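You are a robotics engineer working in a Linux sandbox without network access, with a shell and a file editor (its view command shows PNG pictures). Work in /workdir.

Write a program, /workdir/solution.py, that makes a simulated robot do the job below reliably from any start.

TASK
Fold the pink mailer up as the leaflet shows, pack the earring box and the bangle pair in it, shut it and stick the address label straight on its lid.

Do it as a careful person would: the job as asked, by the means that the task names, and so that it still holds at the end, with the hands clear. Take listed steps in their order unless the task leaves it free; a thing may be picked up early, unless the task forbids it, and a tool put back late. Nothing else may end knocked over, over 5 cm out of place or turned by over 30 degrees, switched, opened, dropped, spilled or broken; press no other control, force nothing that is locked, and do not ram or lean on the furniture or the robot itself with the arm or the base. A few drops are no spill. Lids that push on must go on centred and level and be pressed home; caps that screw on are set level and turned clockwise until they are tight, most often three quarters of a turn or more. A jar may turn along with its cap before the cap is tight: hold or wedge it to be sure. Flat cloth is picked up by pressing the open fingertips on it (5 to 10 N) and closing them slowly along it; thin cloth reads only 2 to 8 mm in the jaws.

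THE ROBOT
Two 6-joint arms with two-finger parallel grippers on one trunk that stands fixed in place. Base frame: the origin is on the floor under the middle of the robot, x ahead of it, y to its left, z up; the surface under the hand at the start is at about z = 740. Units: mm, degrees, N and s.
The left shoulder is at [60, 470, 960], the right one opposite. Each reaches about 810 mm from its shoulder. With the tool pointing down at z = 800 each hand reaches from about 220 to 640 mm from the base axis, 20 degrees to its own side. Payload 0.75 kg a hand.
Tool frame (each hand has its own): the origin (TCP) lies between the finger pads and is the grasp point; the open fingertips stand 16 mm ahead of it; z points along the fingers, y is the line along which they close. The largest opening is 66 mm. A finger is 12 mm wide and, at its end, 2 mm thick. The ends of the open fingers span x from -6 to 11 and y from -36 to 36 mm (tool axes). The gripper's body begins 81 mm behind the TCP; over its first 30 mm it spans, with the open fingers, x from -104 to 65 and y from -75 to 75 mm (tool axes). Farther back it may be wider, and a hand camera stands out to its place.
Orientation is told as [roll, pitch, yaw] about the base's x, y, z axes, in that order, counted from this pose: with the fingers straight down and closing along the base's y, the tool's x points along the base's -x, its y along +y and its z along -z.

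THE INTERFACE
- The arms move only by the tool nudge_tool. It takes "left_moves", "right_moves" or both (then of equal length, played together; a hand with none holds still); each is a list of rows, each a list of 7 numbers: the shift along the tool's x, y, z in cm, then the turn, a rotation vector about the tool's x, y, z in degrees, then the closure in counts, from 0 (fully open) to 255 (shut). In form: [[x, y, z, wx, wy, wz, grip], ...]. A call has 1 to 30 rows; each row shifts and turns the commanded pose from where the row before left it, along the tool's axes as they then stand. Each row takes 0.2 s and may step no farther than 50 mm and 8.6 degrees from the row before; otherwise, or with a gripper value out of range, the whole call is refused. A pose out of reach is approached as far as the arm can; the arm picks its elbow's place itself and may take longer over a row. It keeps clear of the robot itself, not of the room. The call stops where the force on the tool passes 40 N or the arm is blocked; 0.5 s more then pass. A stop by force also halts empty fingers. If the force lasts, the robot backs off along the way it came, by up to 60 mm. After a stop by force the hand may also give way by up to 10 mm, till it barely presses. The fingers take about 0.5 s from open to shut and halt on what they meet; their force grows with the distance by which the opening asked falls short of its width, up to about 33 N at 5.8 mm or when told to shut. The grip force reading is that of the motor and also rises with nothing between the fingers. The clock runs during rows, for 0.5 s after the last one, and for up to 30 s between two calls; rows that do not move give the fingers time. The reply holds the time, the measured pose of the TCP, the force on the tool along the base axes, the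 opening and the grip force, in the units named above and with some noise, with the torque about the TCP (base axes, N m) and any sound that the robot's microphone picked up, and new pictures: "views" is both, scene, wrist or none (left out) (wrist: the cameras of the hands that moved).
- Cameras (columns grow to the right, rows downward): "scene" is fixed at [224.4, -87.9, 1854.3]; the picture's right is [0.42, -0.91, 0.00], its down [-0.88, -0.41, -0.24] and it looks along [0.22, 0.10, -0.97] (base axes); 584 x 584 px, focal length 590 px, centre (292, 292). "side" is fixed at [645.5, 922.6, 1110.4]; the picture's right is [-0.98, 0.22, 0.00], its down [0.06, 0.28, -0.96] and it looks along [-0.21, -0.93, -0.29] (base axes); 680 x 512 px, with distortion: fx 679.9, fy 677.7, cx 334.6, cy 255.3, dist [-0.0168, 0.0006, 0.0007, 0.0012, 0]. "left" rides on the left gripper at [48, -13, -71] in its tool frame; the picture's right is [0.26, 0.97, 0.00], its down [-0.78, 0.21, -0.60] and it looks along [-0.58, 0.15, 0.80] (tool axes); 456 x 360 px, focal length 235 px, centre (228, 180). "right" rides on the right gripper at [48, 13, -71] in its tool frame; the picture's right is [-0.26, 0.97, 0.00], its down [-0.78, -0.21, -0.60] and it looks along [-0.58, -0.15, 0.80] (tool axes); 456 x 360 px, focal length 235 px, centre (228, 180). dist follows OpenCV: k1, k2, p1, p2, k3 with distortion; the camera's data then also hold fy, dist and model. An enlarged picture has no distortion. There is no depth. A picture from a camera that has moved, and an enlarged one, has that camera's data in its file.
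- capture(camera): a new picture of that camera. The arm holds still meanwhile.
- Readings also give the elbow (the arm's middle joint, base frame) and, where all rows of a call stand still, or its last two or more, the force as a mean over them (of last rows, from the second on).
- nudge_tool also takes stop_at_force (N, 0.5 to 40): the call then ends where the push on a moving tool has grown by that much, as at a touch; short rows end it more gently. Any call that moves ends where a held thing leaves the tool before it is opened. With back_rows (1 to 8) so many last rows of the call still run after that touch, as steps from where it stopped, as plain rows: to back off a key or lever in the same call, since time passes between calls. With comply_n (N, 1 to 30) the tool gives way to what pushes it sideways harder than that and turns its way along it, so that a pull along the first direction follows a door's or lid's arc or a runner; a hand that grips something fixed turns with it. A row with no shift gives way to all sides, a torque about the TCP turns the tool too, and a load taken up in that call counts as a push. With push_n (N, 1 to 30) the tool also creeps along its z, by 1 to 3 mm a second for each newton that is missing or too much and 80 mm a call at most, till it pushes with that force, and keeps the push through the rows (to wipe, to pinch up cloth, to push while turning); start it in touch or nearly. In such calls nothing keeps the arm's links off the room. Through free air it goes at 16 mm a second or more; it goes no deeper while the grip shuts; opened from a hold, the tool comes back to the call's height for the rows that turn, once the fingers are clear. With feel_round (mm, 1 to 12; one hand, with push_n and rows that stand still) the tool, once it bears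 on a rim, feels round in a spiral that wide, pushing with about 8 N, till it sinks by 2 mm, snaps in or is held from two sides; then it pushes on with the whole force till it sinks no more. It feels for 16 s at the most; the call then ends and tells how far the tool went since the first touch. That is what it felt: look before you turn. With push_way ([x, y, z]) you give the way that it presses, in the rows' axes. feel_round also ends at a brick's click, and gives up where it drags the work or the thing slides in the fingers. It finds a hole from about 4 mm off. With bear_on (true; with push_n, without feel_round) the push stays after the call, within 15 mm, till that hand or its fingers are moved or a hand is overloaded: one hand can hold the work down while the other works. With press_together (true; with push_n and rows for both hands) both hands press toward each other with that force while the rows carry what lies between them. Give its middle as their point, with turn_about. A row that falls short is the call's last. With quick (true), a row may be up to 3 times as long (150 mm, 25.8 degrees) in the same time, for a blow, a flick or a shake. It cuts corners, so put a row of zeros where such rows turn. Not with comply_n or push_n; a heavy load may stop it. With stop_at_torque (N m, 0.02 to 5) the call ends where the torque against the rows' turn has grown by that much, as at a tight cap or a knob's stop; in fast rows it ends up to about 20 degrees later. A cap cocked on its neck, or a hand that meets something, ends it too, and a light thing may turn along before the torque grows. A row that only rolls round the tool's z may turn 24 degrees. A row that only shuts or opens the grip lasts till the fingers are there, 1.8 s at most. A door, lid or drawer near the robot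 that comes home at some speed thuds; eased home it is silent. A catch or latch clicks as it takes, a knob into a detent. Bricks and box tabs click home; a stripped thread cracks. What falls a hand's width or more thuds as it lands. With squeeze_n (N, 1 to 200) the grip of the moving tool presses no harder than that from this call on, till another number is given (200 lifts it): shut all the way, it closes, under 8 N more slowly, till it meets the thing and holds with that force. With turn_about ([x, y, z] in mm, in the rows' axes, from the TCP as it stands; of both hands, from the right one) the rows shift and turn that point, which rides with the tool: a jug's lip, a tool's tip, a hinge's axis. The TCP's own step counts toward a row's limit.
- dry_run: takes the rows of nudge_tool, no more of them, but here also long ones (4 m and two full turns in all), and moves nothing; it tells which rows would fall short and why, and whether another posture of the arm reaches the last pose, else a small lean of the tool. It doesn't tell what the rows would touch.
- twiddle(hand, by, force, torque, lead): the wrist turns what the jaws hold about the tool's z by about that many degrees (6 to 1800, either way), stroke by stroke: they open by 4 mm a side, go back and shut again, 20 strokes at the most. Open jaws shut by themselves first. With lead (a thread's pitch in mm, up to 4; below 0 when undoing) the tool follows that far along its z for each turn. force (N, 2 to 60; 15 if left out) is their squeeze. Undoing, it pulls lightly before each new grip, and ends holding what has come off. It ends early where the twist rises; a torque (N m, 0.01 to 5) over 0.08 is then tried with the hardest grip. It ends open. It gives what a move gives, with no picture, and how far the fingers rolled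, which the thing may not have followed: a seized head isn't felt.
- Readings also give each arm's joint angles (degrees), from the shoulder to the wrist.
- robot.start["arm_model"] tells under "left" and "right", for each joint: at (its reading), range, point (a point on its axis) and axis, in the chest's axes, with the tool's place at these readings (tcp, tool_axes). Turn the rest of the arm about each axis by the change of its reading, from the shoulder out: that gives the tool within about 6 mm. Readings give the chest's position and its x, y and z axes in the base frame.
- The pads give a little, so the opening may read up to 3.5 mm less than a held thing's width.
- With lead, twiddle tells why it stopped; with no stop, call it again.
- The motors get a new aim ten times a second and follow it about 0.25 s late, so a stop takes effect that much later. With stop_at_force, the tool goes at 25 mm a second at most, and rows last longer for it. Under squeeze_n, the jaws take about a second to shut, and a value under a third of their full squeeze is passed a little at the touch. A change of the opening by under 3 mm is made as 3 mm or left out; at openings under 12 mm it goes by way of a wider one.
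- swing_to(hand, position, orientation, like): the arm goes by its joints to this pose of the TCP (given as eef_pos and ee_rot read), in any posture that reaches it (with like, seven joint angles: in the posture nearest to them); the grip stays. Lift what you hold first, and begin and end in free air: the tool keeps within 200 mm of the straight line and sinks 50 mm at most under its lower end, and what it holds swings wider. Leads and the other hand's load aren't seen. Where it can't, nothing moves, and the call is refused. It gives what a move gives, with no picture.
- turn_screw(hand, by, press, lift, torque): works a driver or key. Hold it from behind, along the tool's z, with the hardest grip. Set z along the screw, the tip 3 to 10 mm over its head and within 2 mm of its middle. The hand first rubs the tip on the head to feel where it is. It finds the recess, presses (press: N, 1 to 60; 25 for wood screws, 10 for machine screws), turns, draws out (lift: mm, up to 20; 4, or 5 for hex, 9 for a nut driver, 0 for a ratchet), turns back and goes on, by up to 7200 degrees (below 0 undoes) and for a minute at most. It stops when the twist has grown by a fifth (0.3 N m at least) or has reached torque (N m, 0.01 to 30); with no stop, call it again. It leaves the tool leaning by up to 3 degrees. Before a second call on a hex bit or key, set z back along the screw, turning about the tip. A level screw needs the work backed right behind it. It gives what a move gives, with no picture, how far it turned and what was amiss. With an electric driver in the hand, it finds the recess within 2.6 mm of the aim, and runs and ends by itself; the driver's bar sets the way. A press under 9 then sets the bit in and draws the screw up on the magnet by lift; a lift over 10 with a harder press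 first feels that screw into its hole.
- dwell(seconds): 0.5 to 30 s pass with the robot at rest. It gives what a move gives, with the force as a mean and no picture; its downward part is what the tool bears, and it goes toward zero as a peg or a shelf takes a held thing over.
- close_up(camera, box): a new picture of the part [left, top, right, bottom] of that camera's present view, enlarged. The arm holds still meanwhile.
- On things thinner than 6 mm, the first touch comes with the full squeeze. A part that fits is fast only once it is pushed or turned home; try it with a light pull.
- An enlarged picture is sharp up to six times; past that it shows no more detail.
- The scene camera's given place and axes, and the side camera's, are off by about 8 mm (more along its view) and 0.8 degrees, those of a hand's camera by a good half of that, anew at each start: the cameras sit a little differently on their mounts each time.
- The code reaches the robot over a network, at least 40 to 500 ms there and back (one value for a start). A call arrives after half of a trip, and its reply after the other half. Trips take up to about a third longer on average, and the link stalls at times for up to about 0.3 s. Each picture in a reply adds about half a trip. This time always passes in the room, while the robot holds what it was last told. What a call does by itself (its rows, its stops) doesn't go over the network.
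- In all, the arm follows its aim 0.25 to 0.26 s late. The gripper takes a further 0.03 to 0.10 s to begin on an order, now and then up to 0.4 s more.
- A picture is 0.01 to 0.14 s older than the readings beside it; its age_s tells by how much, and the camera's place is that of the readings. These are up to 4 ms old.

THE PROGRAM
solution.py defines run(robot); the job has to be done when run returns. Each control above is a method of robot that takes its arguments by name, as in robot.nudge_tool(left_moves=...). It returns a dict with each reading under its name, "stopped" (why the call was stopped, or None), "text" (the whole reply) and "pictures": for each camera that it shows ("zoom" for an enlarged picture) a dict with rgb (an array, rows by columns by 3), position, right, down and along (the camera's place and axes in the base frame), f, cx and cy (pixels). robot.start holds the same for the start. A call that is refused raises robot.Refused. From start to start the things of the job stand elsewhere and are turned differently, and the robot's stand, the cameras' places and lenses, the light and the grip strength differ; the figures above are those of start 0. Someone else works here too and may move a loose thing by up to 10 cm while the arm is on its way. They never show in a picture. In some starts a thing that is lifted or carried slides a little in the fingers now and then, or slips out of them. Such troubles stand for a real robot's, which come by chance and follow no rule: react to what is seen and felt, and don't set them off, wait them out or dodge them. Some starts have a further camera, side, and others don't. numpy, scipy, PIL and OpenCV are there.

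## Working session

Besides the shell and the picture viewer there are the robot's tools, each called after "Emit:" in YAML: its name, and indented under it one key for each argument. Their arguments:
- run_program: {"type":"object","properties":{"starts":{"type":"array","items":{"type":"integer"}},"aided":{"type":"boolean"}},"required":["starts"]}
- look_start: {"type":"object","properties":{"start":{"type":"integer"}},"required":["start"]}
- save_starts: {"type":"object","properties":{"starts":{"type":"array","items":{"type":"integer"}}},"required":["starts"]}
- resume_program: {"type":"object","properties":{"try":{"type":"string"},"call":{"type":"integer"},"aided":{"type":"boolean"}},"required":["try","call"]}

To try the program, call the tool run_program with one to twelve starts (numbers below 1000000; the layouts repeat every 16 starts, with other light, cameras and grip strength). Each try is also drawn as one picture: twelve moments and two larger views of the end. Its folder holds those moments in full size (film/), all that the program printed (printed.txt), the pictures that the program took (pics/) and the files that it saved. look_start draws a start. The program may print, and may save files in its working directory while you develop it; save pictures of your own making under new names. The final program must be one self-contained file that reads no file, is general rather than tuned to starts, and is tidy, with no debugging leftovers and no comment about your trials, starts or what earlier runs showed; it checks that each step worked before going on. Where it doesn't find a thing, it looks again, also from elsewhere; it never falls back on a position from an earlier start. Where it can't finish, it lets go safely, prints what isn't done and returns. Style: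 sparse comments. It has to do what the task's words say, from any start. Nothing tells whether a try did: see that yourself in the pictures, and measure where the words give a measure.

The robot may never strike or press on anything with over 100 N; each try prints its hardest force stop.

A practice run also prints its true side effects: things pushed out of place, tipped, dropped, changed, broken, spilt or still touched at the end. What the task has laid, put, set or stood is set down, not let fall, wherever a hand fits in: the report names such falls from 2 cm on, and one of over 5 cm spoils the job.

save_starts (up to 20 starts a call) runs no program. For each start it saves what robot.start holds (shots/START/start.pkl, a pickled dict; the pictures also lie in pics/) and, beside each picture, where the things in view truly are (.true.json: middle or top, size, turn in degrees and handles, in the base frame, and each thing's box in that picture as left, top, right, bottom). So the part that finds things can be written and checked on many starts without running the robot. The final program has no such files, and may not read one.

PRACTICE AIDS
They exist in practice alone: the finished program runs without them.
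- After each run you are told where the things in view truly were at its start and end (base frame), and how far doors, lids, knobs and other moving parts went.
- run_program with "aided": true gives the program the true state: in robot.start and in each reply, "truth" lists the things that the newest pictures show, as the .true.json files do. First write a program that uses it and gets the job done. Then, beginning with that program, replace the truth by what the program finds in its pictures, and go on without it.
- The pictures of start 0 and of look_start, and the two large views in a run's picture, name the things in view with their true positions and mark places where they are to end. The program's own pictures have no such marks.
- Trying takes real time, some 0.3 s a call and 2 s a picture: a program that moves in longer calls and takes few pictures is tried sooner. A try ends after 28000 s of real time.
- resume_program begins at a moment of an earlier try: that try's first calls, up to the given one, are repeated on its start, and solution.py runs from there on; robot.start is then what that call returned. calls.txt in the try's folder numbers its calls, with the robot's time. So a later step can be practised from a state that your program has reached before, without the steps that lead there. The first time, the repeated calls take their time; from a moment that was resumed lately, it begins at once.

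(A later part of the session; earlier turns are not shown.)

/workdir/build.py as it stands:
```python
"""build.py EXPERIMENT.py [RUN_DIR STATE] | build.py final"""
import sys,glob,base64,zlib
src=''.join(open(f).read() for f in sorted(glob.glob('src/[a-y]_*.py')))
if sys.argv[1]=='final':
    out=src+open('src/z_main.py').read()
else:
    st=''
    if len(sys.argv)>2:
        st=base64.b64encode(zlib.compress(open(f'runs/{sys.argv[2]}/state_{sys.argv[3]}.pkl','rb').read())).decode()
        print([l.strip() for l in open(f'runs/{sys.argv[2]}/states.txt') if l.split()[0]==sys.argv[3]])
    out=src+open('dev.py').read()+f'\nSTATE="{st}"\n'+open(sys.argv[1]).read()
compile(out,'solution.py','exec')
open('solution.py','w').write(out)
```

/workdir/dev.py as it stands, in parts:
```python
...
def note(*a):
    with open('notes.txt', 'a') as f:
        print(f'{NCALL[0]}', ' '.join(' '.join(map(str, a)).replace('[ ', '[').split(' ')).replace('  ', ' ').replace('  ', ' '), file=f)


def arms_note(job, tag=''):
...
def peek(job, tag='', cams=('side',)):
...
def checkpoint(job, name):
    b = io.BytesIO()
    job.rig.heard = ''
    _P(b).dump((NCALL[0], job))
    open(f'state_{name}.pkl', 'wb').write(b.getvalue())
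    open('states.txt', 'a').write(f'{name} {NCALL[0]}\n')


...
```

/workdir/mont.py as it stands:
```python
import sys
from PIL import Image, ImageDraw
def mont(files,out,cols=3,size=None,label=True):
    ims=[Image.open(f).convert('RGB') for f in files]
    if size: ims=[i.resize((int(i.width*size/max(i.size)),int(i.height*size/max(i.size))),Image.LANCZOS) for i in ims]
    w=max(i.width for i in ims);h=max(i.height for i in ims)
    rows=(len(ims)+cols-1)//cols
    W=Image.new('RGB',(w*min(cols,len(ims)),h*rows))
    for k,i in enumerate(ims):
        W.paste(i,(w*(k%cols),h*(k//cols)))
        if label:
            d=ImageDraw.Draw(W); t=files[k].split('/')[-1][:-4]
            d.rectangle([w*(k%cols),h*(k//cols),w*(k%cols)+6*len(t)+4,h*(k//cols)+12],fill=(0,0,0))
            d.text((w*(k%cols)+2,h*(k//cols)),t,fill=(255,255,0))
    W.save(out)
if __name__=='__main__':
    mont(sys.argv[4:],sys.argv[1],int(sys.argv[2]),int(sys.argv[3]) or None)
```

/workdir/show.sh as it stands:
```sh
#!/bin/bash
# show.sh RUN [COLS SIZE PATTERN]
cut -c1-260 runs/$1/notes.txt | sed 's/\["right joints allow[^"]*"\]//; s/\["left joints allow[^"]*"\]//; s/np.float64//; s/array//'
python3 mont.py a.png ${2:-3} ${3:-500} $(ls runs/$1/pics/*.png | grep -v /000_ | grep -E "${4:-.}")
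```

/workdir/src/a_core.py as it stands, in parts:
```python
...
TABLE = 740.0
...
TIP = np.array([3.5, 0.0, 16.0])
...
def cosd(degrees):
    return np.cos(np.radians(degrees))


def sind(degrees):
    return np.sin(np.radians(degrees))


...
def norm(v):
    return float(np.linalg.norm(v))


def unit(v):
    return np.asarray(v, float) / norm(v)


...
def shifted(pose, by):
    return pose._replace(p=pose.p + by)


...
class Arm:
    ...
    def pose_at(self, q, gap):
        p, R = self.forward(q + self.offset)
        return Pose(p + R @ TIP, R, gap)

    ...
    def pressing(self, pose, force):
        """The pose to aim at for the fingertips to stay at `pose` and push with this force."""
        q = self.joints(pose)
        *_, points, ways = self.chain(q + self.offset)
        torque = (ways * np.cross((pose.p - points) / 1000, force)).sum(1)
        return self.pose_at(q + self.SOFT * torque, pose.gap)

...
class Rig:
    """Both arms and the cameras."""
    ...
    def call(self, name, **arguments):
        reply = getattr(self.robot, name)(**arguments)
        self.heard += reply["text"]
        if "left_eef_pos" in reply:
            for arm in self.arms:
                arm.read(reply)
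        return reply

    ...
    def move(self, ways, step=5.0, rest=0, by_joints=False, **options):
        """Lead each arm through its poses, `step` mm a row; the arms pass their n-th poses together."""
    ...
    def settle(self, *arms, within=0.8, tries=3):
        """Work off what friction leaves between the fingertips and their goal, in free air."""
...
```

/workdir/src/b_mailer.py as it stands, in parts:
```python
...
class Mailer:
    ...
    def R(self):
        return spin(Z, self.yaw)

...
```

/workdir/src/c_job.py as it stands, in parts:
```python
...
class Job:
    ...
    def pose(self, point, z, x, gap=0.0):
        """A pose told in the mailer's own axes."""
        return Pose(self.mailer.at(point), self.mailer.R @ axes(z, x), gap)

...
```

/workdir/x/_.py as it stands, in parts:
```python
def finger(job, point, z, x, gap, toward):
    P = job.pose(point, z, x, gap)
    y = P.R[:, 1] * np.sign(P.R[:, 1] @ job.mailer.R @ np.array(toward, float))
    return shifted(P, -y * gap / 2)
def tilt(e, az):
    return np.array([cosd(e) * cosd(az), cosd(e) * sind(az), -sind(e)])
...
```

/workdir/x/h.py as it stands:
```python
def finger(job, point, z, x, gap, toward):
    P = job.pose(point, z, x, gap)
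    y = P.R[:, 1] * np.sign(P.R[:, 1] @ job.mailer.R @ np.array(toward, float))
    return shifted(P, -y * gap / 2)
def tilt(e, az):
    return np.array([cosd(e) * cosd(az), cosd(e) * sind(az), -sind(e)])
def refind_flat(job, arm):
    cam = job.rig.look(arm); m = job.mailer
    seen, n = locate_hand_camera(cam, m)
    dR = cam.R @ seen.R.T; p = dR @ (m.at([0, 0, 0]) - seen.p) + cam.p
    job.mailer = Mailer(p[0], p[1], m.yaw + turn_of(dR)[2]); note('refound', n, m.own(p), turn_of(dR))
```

Emit:
resume_program:
  try: "006_start3"
  call: 39
  aided: true

```text
start 3: the program ran to its end; ended at 136 s after 43 calls; force stops 0; side effects: mailer front is still touched; picture: runs/018_start3/film.png
truly, at the start (base frame, mm): pink mailer middle [362.0, 34.0, 741.0], turned -92.0 degrees; earring box middle [585.0, 383.0, 760.0], turned -49.0 degrees; pink mailer inside top [366.0, 33.0, 743.0], turned -92.0 degrees; bangle pair middle [499.0, 322.0, 761.0], turned -55.0 degrees; address label middle [447.0, -332.0, 815.0], turned -85.0 degrees; pink mailer left inner wall middle [369.0, 217.0, 741.0], turned to -0.0 degrees (shut 90.0, open 0.0); pink mailer left wall top middle [368.0, 183.0, 741.0], turned to -0.0 degrees (shut 90.0, open 0.0); pink mailer left outer wall middle [366.0, 148.0, 741.0], turned to -0.0 degrees (shut 90.0, open 0.0); pink mailer left front ear middle [284.0, 139.0, 741.0], turned to -0.0 degrees (shut 90.0, open 0.0); pink mailer left back ear middle [447.0, 133.0, 741.0], turned to 0.0 degrees (shut 90.0, open 0.0); pink mailer left lid wing middle [530.0, 122.0, 741.0], turned to 0.0 degrees (shut 90.0, open 0.0); pink mailer front wall middle [279.0, 37.0, 741.0], turned to 0.0 degrees (shut 90.0, open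 0.0); pink mailer right front ear middle [277.0, -66.0, 741.0], turned to -0.0 degrees (shut 90.0, open 0.0); pink mailer back wall middle [445.0, 30.0, 741.0], turned to -0.0 degrees (shut 90.0, open 0.0); order board middle [540.0, 351.0, 745.0], turned -55.0 degrees; pink mailer right outer wall middle [358.0, -81.0, 741.0], turned to -0.0 degrees (shut 90.0, open 0.0)
truly, at the end (base frame, mm): pink mailer middle [371.0, 44.0, 742.0], turned -91.0 degrees; earring box middle [585.0, 383.0, 760.0], turned -49.0 degrees; pink mailer inside top [375.0, 44.0, 743.0], turned -91.0 degrees; bangle pair middle [499.0, 322.0, 761.0], turned -55.0 degrees; address label middle [447.0, -332.0, 815.0], turned -85.0 degrees; pink mailer front wall middle [288.0, 46.0, 741.0], turned to 0.1 degrees (shut 90.0, open 0.0); pink mailer right front ear middle [287.0, -54.0, 752.0], turned to 27.6 degrees (shut 90.0, open 0.0); pink mailer left front ear middle [292.0, 148.0, 742.0], turned to 1.0 degrees (shut 90.0, open 0.0); pink mailer right outer wall middle [368.0, -71.0, 742.0], turned to 0.1 degrees (shut 90.0, open 0.0); pink mailer left outer wall middle [374.0, 159.0, 742.0], turned to 0.2 degrees (shut 90.0, open 0.0); pink mailer right wall top middle [367.0, -106.0, 742.0], turned to -0.0 degrees (shut 90.0, open 0.0); pink mailer right inner wall middle [366.0, -140.0, 742.0], turned to -0.0 degrees (shut 90.0, open 0.0); pink mailer left wall top middle [375.0, 194.0, 742.0], turned to -0.0 degrees (shut 90.0, open 0.0); pink mailer back wall middle [454.0, 42.0, 742.0], turned to -0.1 degrees (shut 90.0, open 0.0); pink mailer right back ear middle [450.0, -61.0, 742.0], turned to 0.0 degrees (shut 90.0, open 0.0); pink mailer left back ear middle [455.0, 144.0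, 742.0], turned to -0.0 degrees (shut 90.0, open 0.0)
truly, parts that move: pink mailer left inner wall turns from 90 (shut) to 0 (open) degrees: -0 at the start, -0 to -0 on the way, -0 at the end; pink mailer left wall top turns from 90 (shut) to 0 (open) degrees: -0 at the start, -0 to -0 on the way, -0 at the end; pink mailer left outer wall turns from 90 (shut) to 0 (open) degrees: -0 at the start, -0 to 0.2 on the way, 0.2 at the end; pink mailer left front ear turns from 90 (shut) to 0 (open) degrees: -0 at the start, -0 to 1.1 on the way, 1 at the end; pink mailer left back ear turns from 90 (shut) to 0 (open) degrees: 0 at the start, 0 to 0 on the way, -0 at the end; pink mailer left lid wing turns from 90 (shut) to 0 (open) degrees: 0 at the start, 0 to 0 on the way, 0 at the end; pink mailer front wall turns from 90 (shut) to 0 (open) degrees: 0 at the start, 0 to 0.1 on the way, 0.1 at the end; pink mailer right front ear turns from 90 (shut) to 0 (open) degrees: -0 at the start, -0 to 60.5 on the way, 27.6 at the end
```

```bash
cd /workdir && ./show.sh 018_start3 7 220 right
```

```text
51 pushed 75 6 20 L [-9.8 -73.4 2.4] miss [13.3 11.2 19.7] w 0.0 F [2 0 20] | R [96.1 -78.3 8.4] miss [-7.9 11.6 18.8] w 65.5 F [5 2 26] 
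52 10 R [95.6 -81.1 13.4] miss [11.2 -0.9 -9.8] w 65.9 F [7 -3 -2] 
53  truth: Rfe=6 | [-0.6 6.8 1. ] 0 0
54 18 R [94. -81.2 21. ] miss [12. -0.9 -9.5] w 65.9 F [8 -2 -2] 
55  truth: Rfe=15 | [-1.6 6.8 1. ] 0 0
56 26 R [92. -80.8 27. ] miss [11.8 0.2 -8.4] w 65.9 F [8 -3 0] 
57  truth: Rfe=22 | [-1.6 6.8 1. ] 0 0
58 36 L [-10.1 -72.8 2.9] miss [13. 11.7 20.2] w 0.0 F [0 -1 21] | R [87.5 -80.6 35.5] miss [10.2 1. -5.2] w 65.9 F [10 -2 3] 
59  truth: Rfe=34 | [-1.6 6.8 1. ] 0 0
60 48 R [82. -80.6 42.3] miss [9.4 1.6 -3.5] w 65.9 F [10 -2 5] 
61  truth: Rfe=45 | [-1.6 6.8 1. ] 0 0
62 rel R [96.3 -78.1 38.4] miss [-1.8 -0.1 -0.2] w 65.9 F [-2 1 -2] 
63  truth: Rfe=20 | [-1.6 6.8 2. ] 0 0
65 x95 R [66.3 -76.4 32.5] miss [3.2 1.6 -1. ] w 65.9 F [5 -1 2] 
66  truth: Rfe=60 | [-1.6 6.8 2. ] 0 0
67 rel R [91.8 -78.5 33.1] miss [-1.3 -0.5 -0.4] w 65.9 F [-2 1 -1] 
68  truth: Rfe=28 | [-1.6 6.8 2. ] 0 0
69 x80 R [50.5 -76.8 37.3] miss [2.4 1.2 -1.2] w 65.7 F [5 -1 2] 
70  truth: Rfe=28 | [-1.6 6.8 2. ] 0 0
71 rel R [76.7 -78.6 36.4] miss [-1.4 -0.6 -2.1] w 65.9 F [-3 1 -1] 
72  truth: Rfe=28 | [-1.6 6.8 2. ] 0 0
73 x68 L [-12.5 -71.7 2.6] miss [10.5 12.8 19.9] w 0.0 F [-9 -4 24] | R [47.2 -73.4 35.8] miss [11. 4.6 -0.7] w 63.2 F [24 -7 11] 
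74  truth: Rfe=28 | [-3.6 7.7 2. ] 0 0
75 rel R [65.3 -79.7 35.8] miss [-0.9 -1.7 -0.8] w 65.9 F [-3 1 -2] 
76  truth: Rfe=28 | [-3.6 7.7 2. ] 0 0
77 x58 L [-20. -64.5 2.2] miss [3.1 20.1 19.5] w 0.0 F [-19 -4 27] | R [40.3 -67.9 32.1] miss [14.2 10.1 1.5] w 65.3 F [35 -9 14] 
78  truth: Lfe=1 Rfe=28 | [-11.9 15.4 2. ] 1 0
79 rel R [54.9 -78.2 29.4] miss [-1.2 -0.2 -1.1] w 65.9 F [-4 1 -1] 
80  truth: Lfe=1 Rfe=28 | [-11.9 15.4 2. ] 1 0
81 later L [-18.8 -64.2 2.5] miss [4.3 20.3 19.7] w 0.0 F [-8 0 25] | R [56.4 -77.3 31. ] miss [0.2 0.7 0.4] w 65.9 F [-2 0 -2] 
82  truth: Lfe=1 Rfe=28 | [-10.9 15.4 2. ] 1 0
```

```bash
cd /workdir && cat runs/018_start3/states.txt; cat > x/e7.py <<'E'
def experiment(job):
    rig=job.rig; L,R=job.left,job.right
    f=lambda a,r=36: job.pose([80+r*cosd(a)+3*sind(a),-78,1.5+r*sind(a)-3*cosd(a)],tilt(60,180),-Y,0)
    rig.move({R:[job.pose([150,-78,20],tilt(60,180),-Y,66),job.pose([135,-78,6],tilt(60,180),-Y,0),f(12,44),f(30)]},step=8)
    now=30
    for a,hold in ((90,0),(90,20),(120,0),(150,0),(172,0),(172,20)):
        rig.move({R:[f(b) for b in np.linspace(now,a,8)[1:]]},step=6); peek(job,f'to {a}',('right',))
        if hold: rig.call('dwell',seconds=hold)
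        now=a*.3
        rig.move({R:[f(b) for b in np.linspace(a,now,8)[1:]]},step=8); peek(job,f'rel after {hold}',('right',))
    rig.call('dwell',seconds=30); peek(job,'later',('right',))
E
cat x/h.py x/e7.py > x/_.py; python3 build.py x/_.py 018_start3 half
```

```text
down 45
half 64
end 82
['half 64']
```

Emit:
resume_program:
  try: "018_start3"
  call: 64
  aided: true

```text
start 3: the program ran to its end; ended at 210 s after 29 calls; force stops 0; side effects: mailer front is still touched; picture: runs/019_start3/film.png
truly, at the start (base frame, mm): pink mailer middle [362.0, 34.0, 741.0], turned -92.0 degrees; earring box middle [585.0, 383.0, 760.0], turned -49.0 degrees; pink mailer inside top [366.0, 33.0, 743.0], turned -92.0 degrees; bangle pair middle [499.0, 322.0, 761.0], turned -55.0 degrees; address label middle [447.0, -332.0, 815.0], turned -85.0 degrees; pink mailer left inner wall middle [369.0, 217.0, 741.0], turned to -0.0 degrees (shut 90.0, open 0.0); pink mailer left wall top middle [368.0, 183.0, 741.0], turned to -0.0 degrees (shut 90.0, open 0.0); pink mailer left outer wall middle [366.0, 148.0, 741.0], turned to -0.0 degrees (shut 90.0, open 0.0); pink mailer left front ear middle [284.0, 139.0, 741.0], turned to -0.0 degrees (shut 90.0, open 0.0); pink mailer left back ear middle [447.0, 133.0, 741.0], turned to 0.0 degrees (shut 90.0, open 0.0); pink mailer left lid wing middle [530.0, 122.0, 741.0], turned to 0.0 degrees (shut 90.0, open 0.0); pink mailer front wall middle [279.0, 37.0, 741.0], turned to 0.0 degrees (shut 90.0, open 0.0); pink mailer right front ear middle [277.0, -66.0, 741.0], turned to -0.0 degrees (shut 90.0, open 0.0); pink mailer back wall middle [445.0, 30.0, 741.0], turned to -0.0 degrees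 (shut 90.0, open 0.0); order board middle [540.0, 351.0, 745.0], turned -55.0 degrees; pink mailer right outer wall middle [358.0, -81.0, 741.0], turned to -0.0 degrees (shut 90.0, open 0.0)
truly, at the end (base frame, mm): pink mailer middle [362.0, 35.0, 742.0], turned -92.0 degrees; earring box middle [585.0, 383.0, 760.0], turned -49.0 degrees; pink mailer inside top [366.0, 35.0, 743.0], turned -92.0 degrees; bangle pair middle [499.0, 322.0, 761.0], turned -55.0 degrees; address label middle [447.0, -332.0, 815.0], turned -85.0 degrees; pink mailer front wall middle [279.0, 38.0, 741.0], turned to 0.0 degrees (shut 90.0, open 0.0); pink mailer right front ear middle [278.0, -37.0, 763.0], turned to 103.6 degrees (shut 90.0, open 0.0); pink mailer right outer wall middle [358.0, -80.0, 742.0], turned to 0.0 degrees (shut 90.0, open 0.0); pink mailer left front ear middle [284.0, 140.0, 742.0], turned to 0.1 degrees (shut 90.0, open 0.0); pink mailer right wall top middle [357.0, -115.0, 742.0], turned to -0.0 degrees (shut 90.0, open 0.0); pink mailer right inner wall middle [356.0, -148.0, 742.0], turned to -0.0 degrees (shut 90.0, open 0.0); pink mailer left outer wall middle [366.0, 150.0, 742.0], turned to 0.0 degrees (shut 90.0, open 0.0); pink mailer left wall top middle [367.0, 185.0, 742.0], turned to -0.0 degrees (shut 90.0, open 0.0); pink mailer back wall middle [445.0, 32.0, 742.0], turned to -0.0 degrees (shut 90.0, open 0.0); pink mailer right back ear middle [440.0, -70.0, 742.0], turned to -0.0 degrees (shut 90.0, open 0.0); pink mailer left back ear middle [447.0, 135.0, 742.0], turned to -0.0 degrees (shut 90.0, open 0.0)
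truly, parts that move: pink mailer left inner wall turns from 90 (shut) to 0 (open) degrees: -0 at the start, -0 to -0 on the way, -0 at the end; pink mailer left wall top turns from 90 (shut) to 0 (open) degrees: -0 at the start, -0 to -0 on the way, -0 at the end; pink mailer left outer wall turns from 90 (shut) to 0 (open) degrees: -0 at the start, -0 to -0 on the way, 0 at the end; pink mailer left front ear turns from 90 (shut) to 0 (open) degrees: -0 at the start, -0 to 0.1 on the way, 0.1 at the end; pink mailer left back ear turns from 90 (shut) to 0 (open) degrees: 0 at the start, 0 to 0 on the way, -0 at the end; pink mailer left lid wing turns from 90 (shut) to 0 (open) degrees: 0 at the start, 0 to 0 on the way, 0 at the end; pink mailer front wall turns from 90 (shut) to 0 (open) degrees: 0 at the start, 0 to 0 on the way, 0 at the end; pink mailer right front ear turns from 90 (shut) to 0 (open) degrees: -0 at the start, -0 to 172 on the way, 103.6 at the end
```

```bash
cd /workdir && ./show.sh 019_start3 7 220 right
```

```text
66 to 90 L [-10.5 -73. 2.7] miss [12.6 11.6 20. ] w 0.0 F [-1 -1 21] | R [85.9 -76. 35.5] miss [2.9 2. -2. ] w 0.0 F [3 0 1] 
67  truth: Rfe=85 | [-1.6 6.8 2. ] 0 0
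68 rel after 0 R [113.2 -77.8 15. ] miss [-0.3 0.2 -0.2] w 0.0 F [1 0 2] 
69  truth: Rfe=46 | [-1.6 6.8 2. ] 0 0
70 to 90 R [86.1 -77.7 35.7] miss [3.1 0.3 -1.8] w 0.0 F [3 -2 1] 
71  truth: Rfe=85 | [-1.6 6.8 2. ] 0 0
73 rel after 20 R [113.9 -77. 14. ] miss [0.5 1. -1.1] w 0.0 F [1 1 1] 
74  truth: Rfe=52 | [-1.6 6.8 2. ] 0 0
75 to 120 R [66.5 -77.6 31.9] miss [1.9 0.4 -2.3] w 0.0 F [4 -1 1] 
76  truth: Rfe=118 | [-1.6 6.8 2. ] 0 0
77 rel after 0 R [110.2 -78.6 19.8] miss [-0.7 -0.6 -0.4] w 0.0 F [0 0 1] 
78  truth: Rfe=59 | [-1.6 6.8 2. ] 0 0
79 to 150 R [52.7 -77.3 19.9] miss [2.3 0.7 -2.2] w 0.0 F [2 -1 2] 
80  truth: Rfe=148 | [-1.6 6.8 2. ] 0 0
81 rel after 0 R [107.5 -78.9 24.4] miss [-0. -0.9 -0.4] w 0.0 F [-1 0 0] 
82  truth: Rfe=76 | [-1.6 6.8 2. ] 0 0
83 to 172 R [45.7 -76.6 8.4] miss [0.9 1.4 -1.1] w 0.0 F [2 -2 2] 
84  truth: Rfe=172 | [-1.6 6.8 2. ] 0 0
85 rel after 0 R [105.3 -78.9 25.7] miss [0.6 -0.9 -2.2] w 0.0 F [-1 1 -1] 
86  truth: Rfe=89 | [-1.6 6.8 2. ] 0 0
87 to 172 R [46.3 -76.8 8.5] miss [1.5 1.2 -1. ] w 0.0 F [3 -1 2] 
88  truth: Rfe=171 | [-1.6 6.8 2. ] 0 0
90 rel after 20 R [104.5 -78.4 26.8] miss [-0.2 -0.4 -1. ] w 0.0 F [-2 1 0] 
91  truth: Rfe=104 | [-1.6 6.8 2. ] 0 0
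92 later R [107. -77.3 26.1] miss [2.3 0.7 -1.7] w 0.0 F [0 -1 0] 
93  truth: Rfe=104 | [-1.6 6.8 2. ] 0 0
```

View /workdir/a.png

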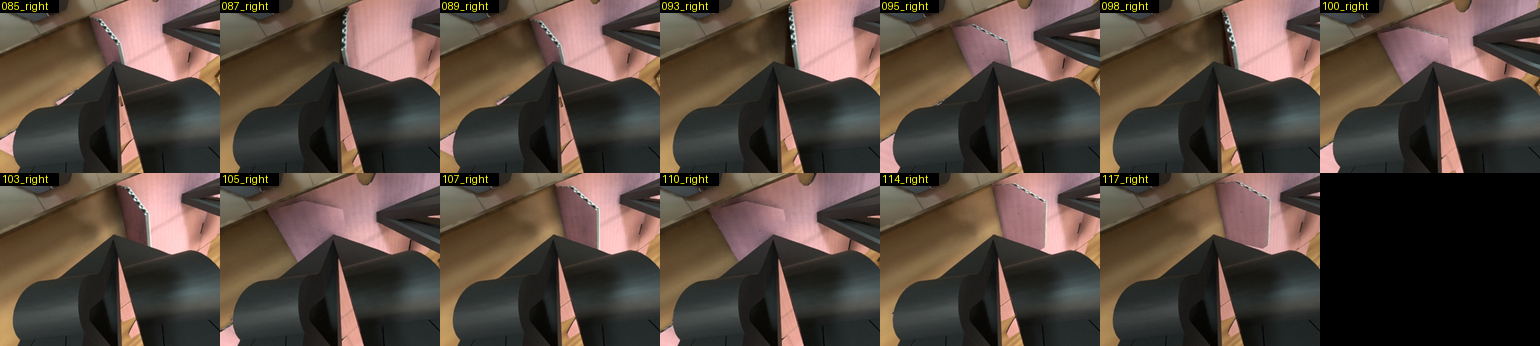

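```bash
cd /workdir && cat >> dev.py <<'E'


def _hexa(a, b, step=9):
    """surface points of the solid between two rectangles (x0,x1,y0,y1,z)"""
    a, b = np.array(a, float), np.array(b, float); out = []
    n = int(abs(a[4] - b[4]) / step) + 2
    for k, t in enumerate(np.linspace(0, 1, n)):
        x0, x1, y0, y1, z = a + t * (b - a)
        xs, ys = np.linspace(x0, x1, int(abs(x1 - x0) / step) + 2), np.linspace(y0, y1, int(abs(y1 - y0) / step) + 2)
        out += [(x, y, z) for i, x in enumerate(xs) for j, y in enumerate(ys) if k in (0, n - 1) or i in (0, len(xs) - 1) or j in (0, len(ys) - 1)]
    return np.array(out)


_FINGER = np.vstack([_hexa((-1.5, 8.5, 0, 2.4, 16), (-28, 22, 4.5, 27, -43), 5), _hexa((-28, 22, 4.5, 27, -43), (-20, 20, 5, 27, -81))])
_BODY = {s: dict(rail=_hexa((-38, 38, -75, 75, -81), (-38, 38, -75, 75, -112)), body=_hexa((-35, 35, -40, 40, -112), (-30, 30, -30, 30, -225), 14),
                 d405=np.vstack([_hexa((-108, -66, -22, 22, -81), (-116, -70, -22, 22, -130)), _hexa((-66, -30, -15, 15, -105), (-66, -30, -15, 15, -150))]),
                 cam=_hexa((42, 65, -13 * s - 12, -13 * s + 12, -64), (42, 65, -13 * s - 12, -13 * s + 12, -92))) for s in (1, -1)}


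def hand_parts(arm, pose):
    f = _FINGER + [0, pose.gap / 2, 0]
    parts = dict(_BODY[arm.side], fingers=np.vstack([f, f * [1, -1, 1]]))
    return {k: (v - TIP) @ pose.R.T + pose.p for k, v in parts.items()}


def clearance(job, poses):
    from scipy.spatial import cKDTree
    P = {a: hand_parts(a, p) for a, p in poses.items()}
    out = {}
    for a, parts in P.items():
        body = np.vstack([v for k, v in parts.items() if k != 'fingers'])
        out['table ' + a.name] = body[:, 2].min() - TABLE
        out['plate ' + a.name] = np.maximum(body[:, 0] - 178, body[:, 2] - 834).min()
    A, B = [np.vstack(list(p.values())) for p in P.values()]
    out['hands'] = cKDTree(A).query(B)[0].min()
    return out


_play = Rig.play


def _checked(self, tracks, **k):
    worst = {}
    n = max(map(len, tracks.values()))
    for i in list(range(0, n, 3)) + [n - 1]:
        poses = {a: a.pose_at(*tracks[a][min(i, len(tracks[a]) - 1)]) if a in tracks and norm(a.miss) < 5 else a.here for a in self.arms}
        for key, v in clearance(None, poses).items():
            worst[key] = min(worst.get(key, 1e9), v)
    bad = {k: round(v) for k, v in worst.items() if v < (20 if k == 'hands' else 8)}
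    if bad:
        note('  TIGHT', bad)
    return _play(self, tracks, **k)


if 'CHECK' in globals():
    Rig.play = _checked
E
cat >> x/h.py <<'E'
def hold(job, arm, x, y, z_dir, x_dir, force=16, above=60):
    P = lambda z: job.pose([x, y, z], z_dir, x_dir, 0)
    job.rig.move({arm: P(above)}, step=25, by_joints=True)
    job.rig.move({arm: P(9)}, step=12); job.rig.settle(arm)
    job.rig.move({arm: [P(3), arm.pressing(P(3), -force * Z)]}, step=3)
def pry(job, arm, crease, out, r, x_dir, angles=(10, 18, 26, 36, 46), e=75, N=6, P=20):
    """crease: own point on the table under the crease; out: own unit way from the crease to the edge"""
    crease, out = np.array(crease, float), np.array(out, float); rig = job.rig
    z = -out * cosd(e) - Z * sind(e)
    f = lambda d, h: finger(job, crease + out * d + Z * h, z, x_dir, 66, out)
    pr = lambda a, N, T: arm.pressing(f(r * cosd(a), r * sind(a) + .3), job.mailer.R @ (-(out * cosd(a) + Z * sind(a)) * N + (Z * cosd(a) - out * sind(a)) * T))
    rig.move({arm: f(r + 6, 50)}, step=25, by_joints=True)
    rig.move({arm: f(r + 6, 6)}, step=12); rig.settle(arm)
    rig.move({arm: [f(r + 5, 0), pr(0, N, -1), pr(0, N, -P)]}, step=3); arms_note(job, 'seated')
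    rig.move({arm: [pr(a, N, min(a / 6, 2)) for a in angles]}, step=3)
def ear_pose(job, s, end, th, zt, gap, r=30, d=8, xs=1):
    c = np.array([0, end * cosd(th), sind(th)])
    u = -unit(zt - (zt @ c) * c)
    p = np.array([80 * s, 51.5 * end, 1.45]) + r * c + d * u
    return job.pose(p, zt, -end * xs * c, gap)
E
cat > x/e8.py <<'E'
def experiment(job):
    rig=job.rig; L,R=job.left,job.right
    hold(job,L,-136,0,tilt(55,0),-Y)
    checkpoint(job,'held')
    pry(job,R,[80,81,0],X,46.9,-Y); peek(job,'pried',('right',))
    zt=tilt(43,180)
    rig.move({R:[finger(job,[112,81,27],tilt(65,180),-Y,50,X),finger(job,[107,81,19],tilt(52,180),-Y,30,X),ear_pose(job,1,1,0,zt,11,d=11)]},step=4); peek(job,'scooped',('right',))
    rig.move({R:ear_pose(job,1,1,0,zt,1.5,d=9)},rest=3); peek(job,'pinched',('right',))
    checkpoint(job,'pinched')
    for a,b in ((0,45),(45,90),(90,130),(130,165)):
        rig.move({R:[ear_pose(job,1,1,t,zt,1.5,d=9) for t in np.linspace(a,b,6)[1:]]},step=8); peek(job,f'th {b}',('side',))
    rig.call('dwell',seconds=5)
    rig.move({R:[ear_pose(job,1,1,t,zt,1.5,d=9) for t in np.linspace(165,88,8)[1:]]},step=10)
    rig.move({R:[ear_pose(job,1,1,88,zt,20,d=9),shifted(ear_pose(job,1,1,88,zt,20,d=9),-70*job.mailer.R@zt)]},step=10); peek(job,'free',('side','scene'))
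E
sed -i "s|out=src+open('dev.py').read()|out=src+'\\\\nCHECK=1\\\\n'+open('dev.py').read()|" build.py; cat x/h.py x/e8.py > x/_.py; python3 build.py x/_.py 006_start3 survey
```

```text
['survey 39']
```

Emit:
resume_program:
  try: "006_start3"
  call: 39
  aided: true

```text
start 3: the program ran to its end; ended at 101 s after 21 calls; force stops 0; side effects: mailer left side is still touched; picture: runs/020_start3/film.png
truly, at the start (base frame, mm): pink mailer middle [362.0, 34.0, 741.0], turned -92.0 degrees; earring box middle [585.0, 383.0, 760.0], turned -49.0 degrees; pink mailer inside top [366.0, 33.0, 743.0], turned -92.0 degrees; bangle pair middle [499.0, 322.0, 761.0], turned -55.0 degrees; address label middle [447.0, -332.0, 815.0], turned -85.0 degrees; pink mailer left inner wall middle [369.0, 217.0, 741.0], turned to -0.0 degrees (shut 90.0, open 0.0); pink mailer left wall top middle [368.0, 183.0, 741.0], turned to -0.0 degrees (shut 90.0, open 0.0); pink mailer left outer wall middle [366.0, 148.0, 741.0], turned to -0.0 degrees (shut 90.0, open 0.0); pink mailer left front ear middle [284.0, 139.0, 741.0], turned to -0.0 degrees (shut 90.0, open 0.0); pink mailer left back ear middle [447.0, 133.0, 741.0], turned to 0.0 degrees (shut 90.0, open 0.0); pink mailer left lid wing middle [530.0, 122.0, 741.0], turned to 0.0 degrees (shut 90.0, open 0.0); pink mailer front wall middle [279.0, 37.0, 741.0], turned to 0.0 degrees (shut 90.0, open 0.0); pink mailer right front ear middle [277.0, -66.0, 741.0], turned to -0.0 degrees (shut 90.0, open 0.0); pink mailer back wall middle [445.0, 30.0, 741.0], turned to -0.0 degrees (shut 90.0, open 0.0); order board middle [540.0, 351.0, 745.0], turned -55.0 degrees; pink mailer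 right outer wall middle [358.0, -81.0, 741.0], turned to -0.0 degrees (shut 90.0, open 0.0)
truly, at the end (base frame, mm): pink mailer middle [362.0, 33.0, 741.0], turned -92.0 degrees; earring box middle [585.0, 383.0, 760.0], turned -49.0 degrees; pink mailer inside top [366.0, 33.0, 743.0], turned -92.0 degrees; bangle pair middle [499.0, 322.0, 761.0], turned -55.0 degrees; address label middle [447.0, -332.0, 815.0], turned -85.0 degrees; pink mailer left wall top middle [368.0, 183.0, 741.0], turned to 1.0 degrees (shut 90.0, open 0.0); pink mailer left outer wall middle [366.0, 148.0, 741.0], turned to -0.1 degrees (shut 90.0, open 0.0); pink mailer left inner wall middle [369.0, 217.0, 742.0], turned to -0.0 degrees (shut 90.0, open 0.0); pink mailer right back ear middle [440.0, -72.0, 742.0], turned to -0.0 degrees (shut 90.0, open 0.0); pink mailer right outer wall middle [358.0, -81.0, 742.0], turned to -0.0 degrees (shut 90.0, open 0.0); pink mailer right wall top middle [356.0, -116.0, 742.0], turned to -0.0 degrees (shut 90.0, open 0.0); pink mailer left back ear middle [447.0, 133.0, 741.0], turned to 0.0 degrees (shut 90.0, open 0.0); pink mailer left front ear middle [284.0, 139.0, 741.0], turned to 0.0 degrees (shut 90.0, open 0.0); pink mailer back wall middle [445.0, 30.0, 742.0], turned to 0.0 degrees (shut 90.0, open 0.0); pink mailer right inner wall middle [355.0, -150.0, 742.0], turned to -0.0 degrees (shut 90.0, open 0.0); pink mailer right lid wing middle [523.0, -68.0, 742.0], turned to -0.0 degrees (shut 90.0, open 0.0)
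truly, parts that move: pink mailer left inner wall turns from 90 (shut) to 0 (open) degrees: -0 at the start, -0 to -0 on the way, -0 at the end; pink mailer left wall top turns from 90 (shut) to 0 (open) degrees: -0 at the start, -0 to 1 on the way, 1 at the end; pink mailer left outer wall turns from 90 (shut) to 0 (open) degrees: -0 at the start, -0.1 to -0 on the way, -0.1 at the end; pink mailer left front ear turns from 90 (shut) to 0 (open) degrees: -0 at the start, -0 to -0 on the way, 0 at the end; pink mailer left back ear turns from 90 (shut) to 0 (open) degrees: 0 at the start, 0 to 0 on the way, 0 at the end; pink mailer left lid wing turns from 90 (shut) to 0 (open) degrees: 0 at the start, 0 to 0 on the way, 0 at the end; pink mailer front wall turns from 90 (shut) to 0 (open) degrees: 0 at the start, 0 to 0 on the way, 0 at the end; pink mailer right front ear turns from 90 (shut) to 0 (open) degrees: -0 at the start, -0 to -0 on the way, -0 at the end
periment
    rig.move({R:[ear_pose(job,1,1,t,zt,1.5,d=9) for t in np.linspace(a,b,6)[1:]]},step=8); peek(job,f'th {b}',('side',))
    ~~~~~~~~^^^^^^^^^^^^^^^^^^^^^^^^^^^^^^^^^^^^^^^^^^^^^^^^^^^^^^^^^^^^^^^^^^^^^^^^^^^^^
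  File "solution.py", line 289, in move
    ends = {arm: (tracks[arm][-1][0], arm.joints(b, tracks[arm][-1][0])) for arm, (a, b) in legs.items()}
                                      ~~~~~~~~~~^^^^^^^^^^^^^^^^^^^^^^^
  File "solution.py", line 141, in joints
    raise Trouble(f"beyond the {self.name} arm's joint limits")
<run_path>.Trouble: beyond the right arm's joint limits
```

```bash
cd /workdir && ./show.sh 020_start3 5 320
```

```text
50 seated L [-135.3 -0.5 2.6] miss [8.7 9.9 15.3] w 0.0 F [1 2 19] | R [82.5 72.7 10.5] miss [-16.4 13.9 30.9] w 64.9 F [-3 2 21] 
51 pried R [70.4 71.7 42.8] miss [-0.6 0.3 1.3] w 65.9 F [5 -3 1] 
52  truth: Lt=1 | [0.4 6.8 1. ] 0 0
53 scooped R [86.3 81. 11.4] miss [-1.8 -0.5 2.5] w 11.1 F [-2 0 0] 
54  truth: Lt=1 | [0.4 6.8 1. ] 0 0
55 pinched R [85.9 81.9 9.2] miss [-0.7 0.4 1.6] w 2.3 F [3 -3 1] 
56  truth: Lt=1 | [0.4 6.8 1. ] 0 0
57 th 45 R [86.8 70.7 27.6] miss [-0.8 1.5 1.5] w 2.3 F [-2 3 -2] 
58  truth: Lt=1 | [0.4 6.8 1. ] 0 0
59 th 90 R [87.5 52.6 33.2] miss [-1.5 1.1 1.8] w 2.3 F [-1 3 -1] 
60  truth: Lt=1 | [0.4 6.8 1. ] 0 0
60 Traceback (most recent call last):
 File "solution.py", line 706, in run
 experiment(job)
 ~~~~~~~~~~^^^^^
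 File "solution.py", line 813, in experiment
 rig.move({R:[ear_pose(job,1,1,t,zt,1.5,d=9) for t in np.linspace(a,b,6)[1:]]},step=8); peek(job,f'th {b}',('side',))
 ~~~~~~~~^^^^^^^^^^^^^^^^^^^^^^^^^^^^^^^^^^^^^^^^^^^^^^^^^^^^^^^^^^^^^^^^^^^^^^^^^^^^^
 File "solution.py", line 289, in move
 ends = {arm: (tracks[arm][-1][0], arm.joints(b, tracks[arm][-1][0])) for arm, (a, b) in legs.items()}
          ~~~~~~~~~~^^^^^^^^^^^^^^^^^^^^^^^
 File "solution.py", line 141, in joints
 raise Trouble(f"beyond the {self.name} arm's joint limits")
<run_path>.Trouble: beyond the right arm's joint limits
```

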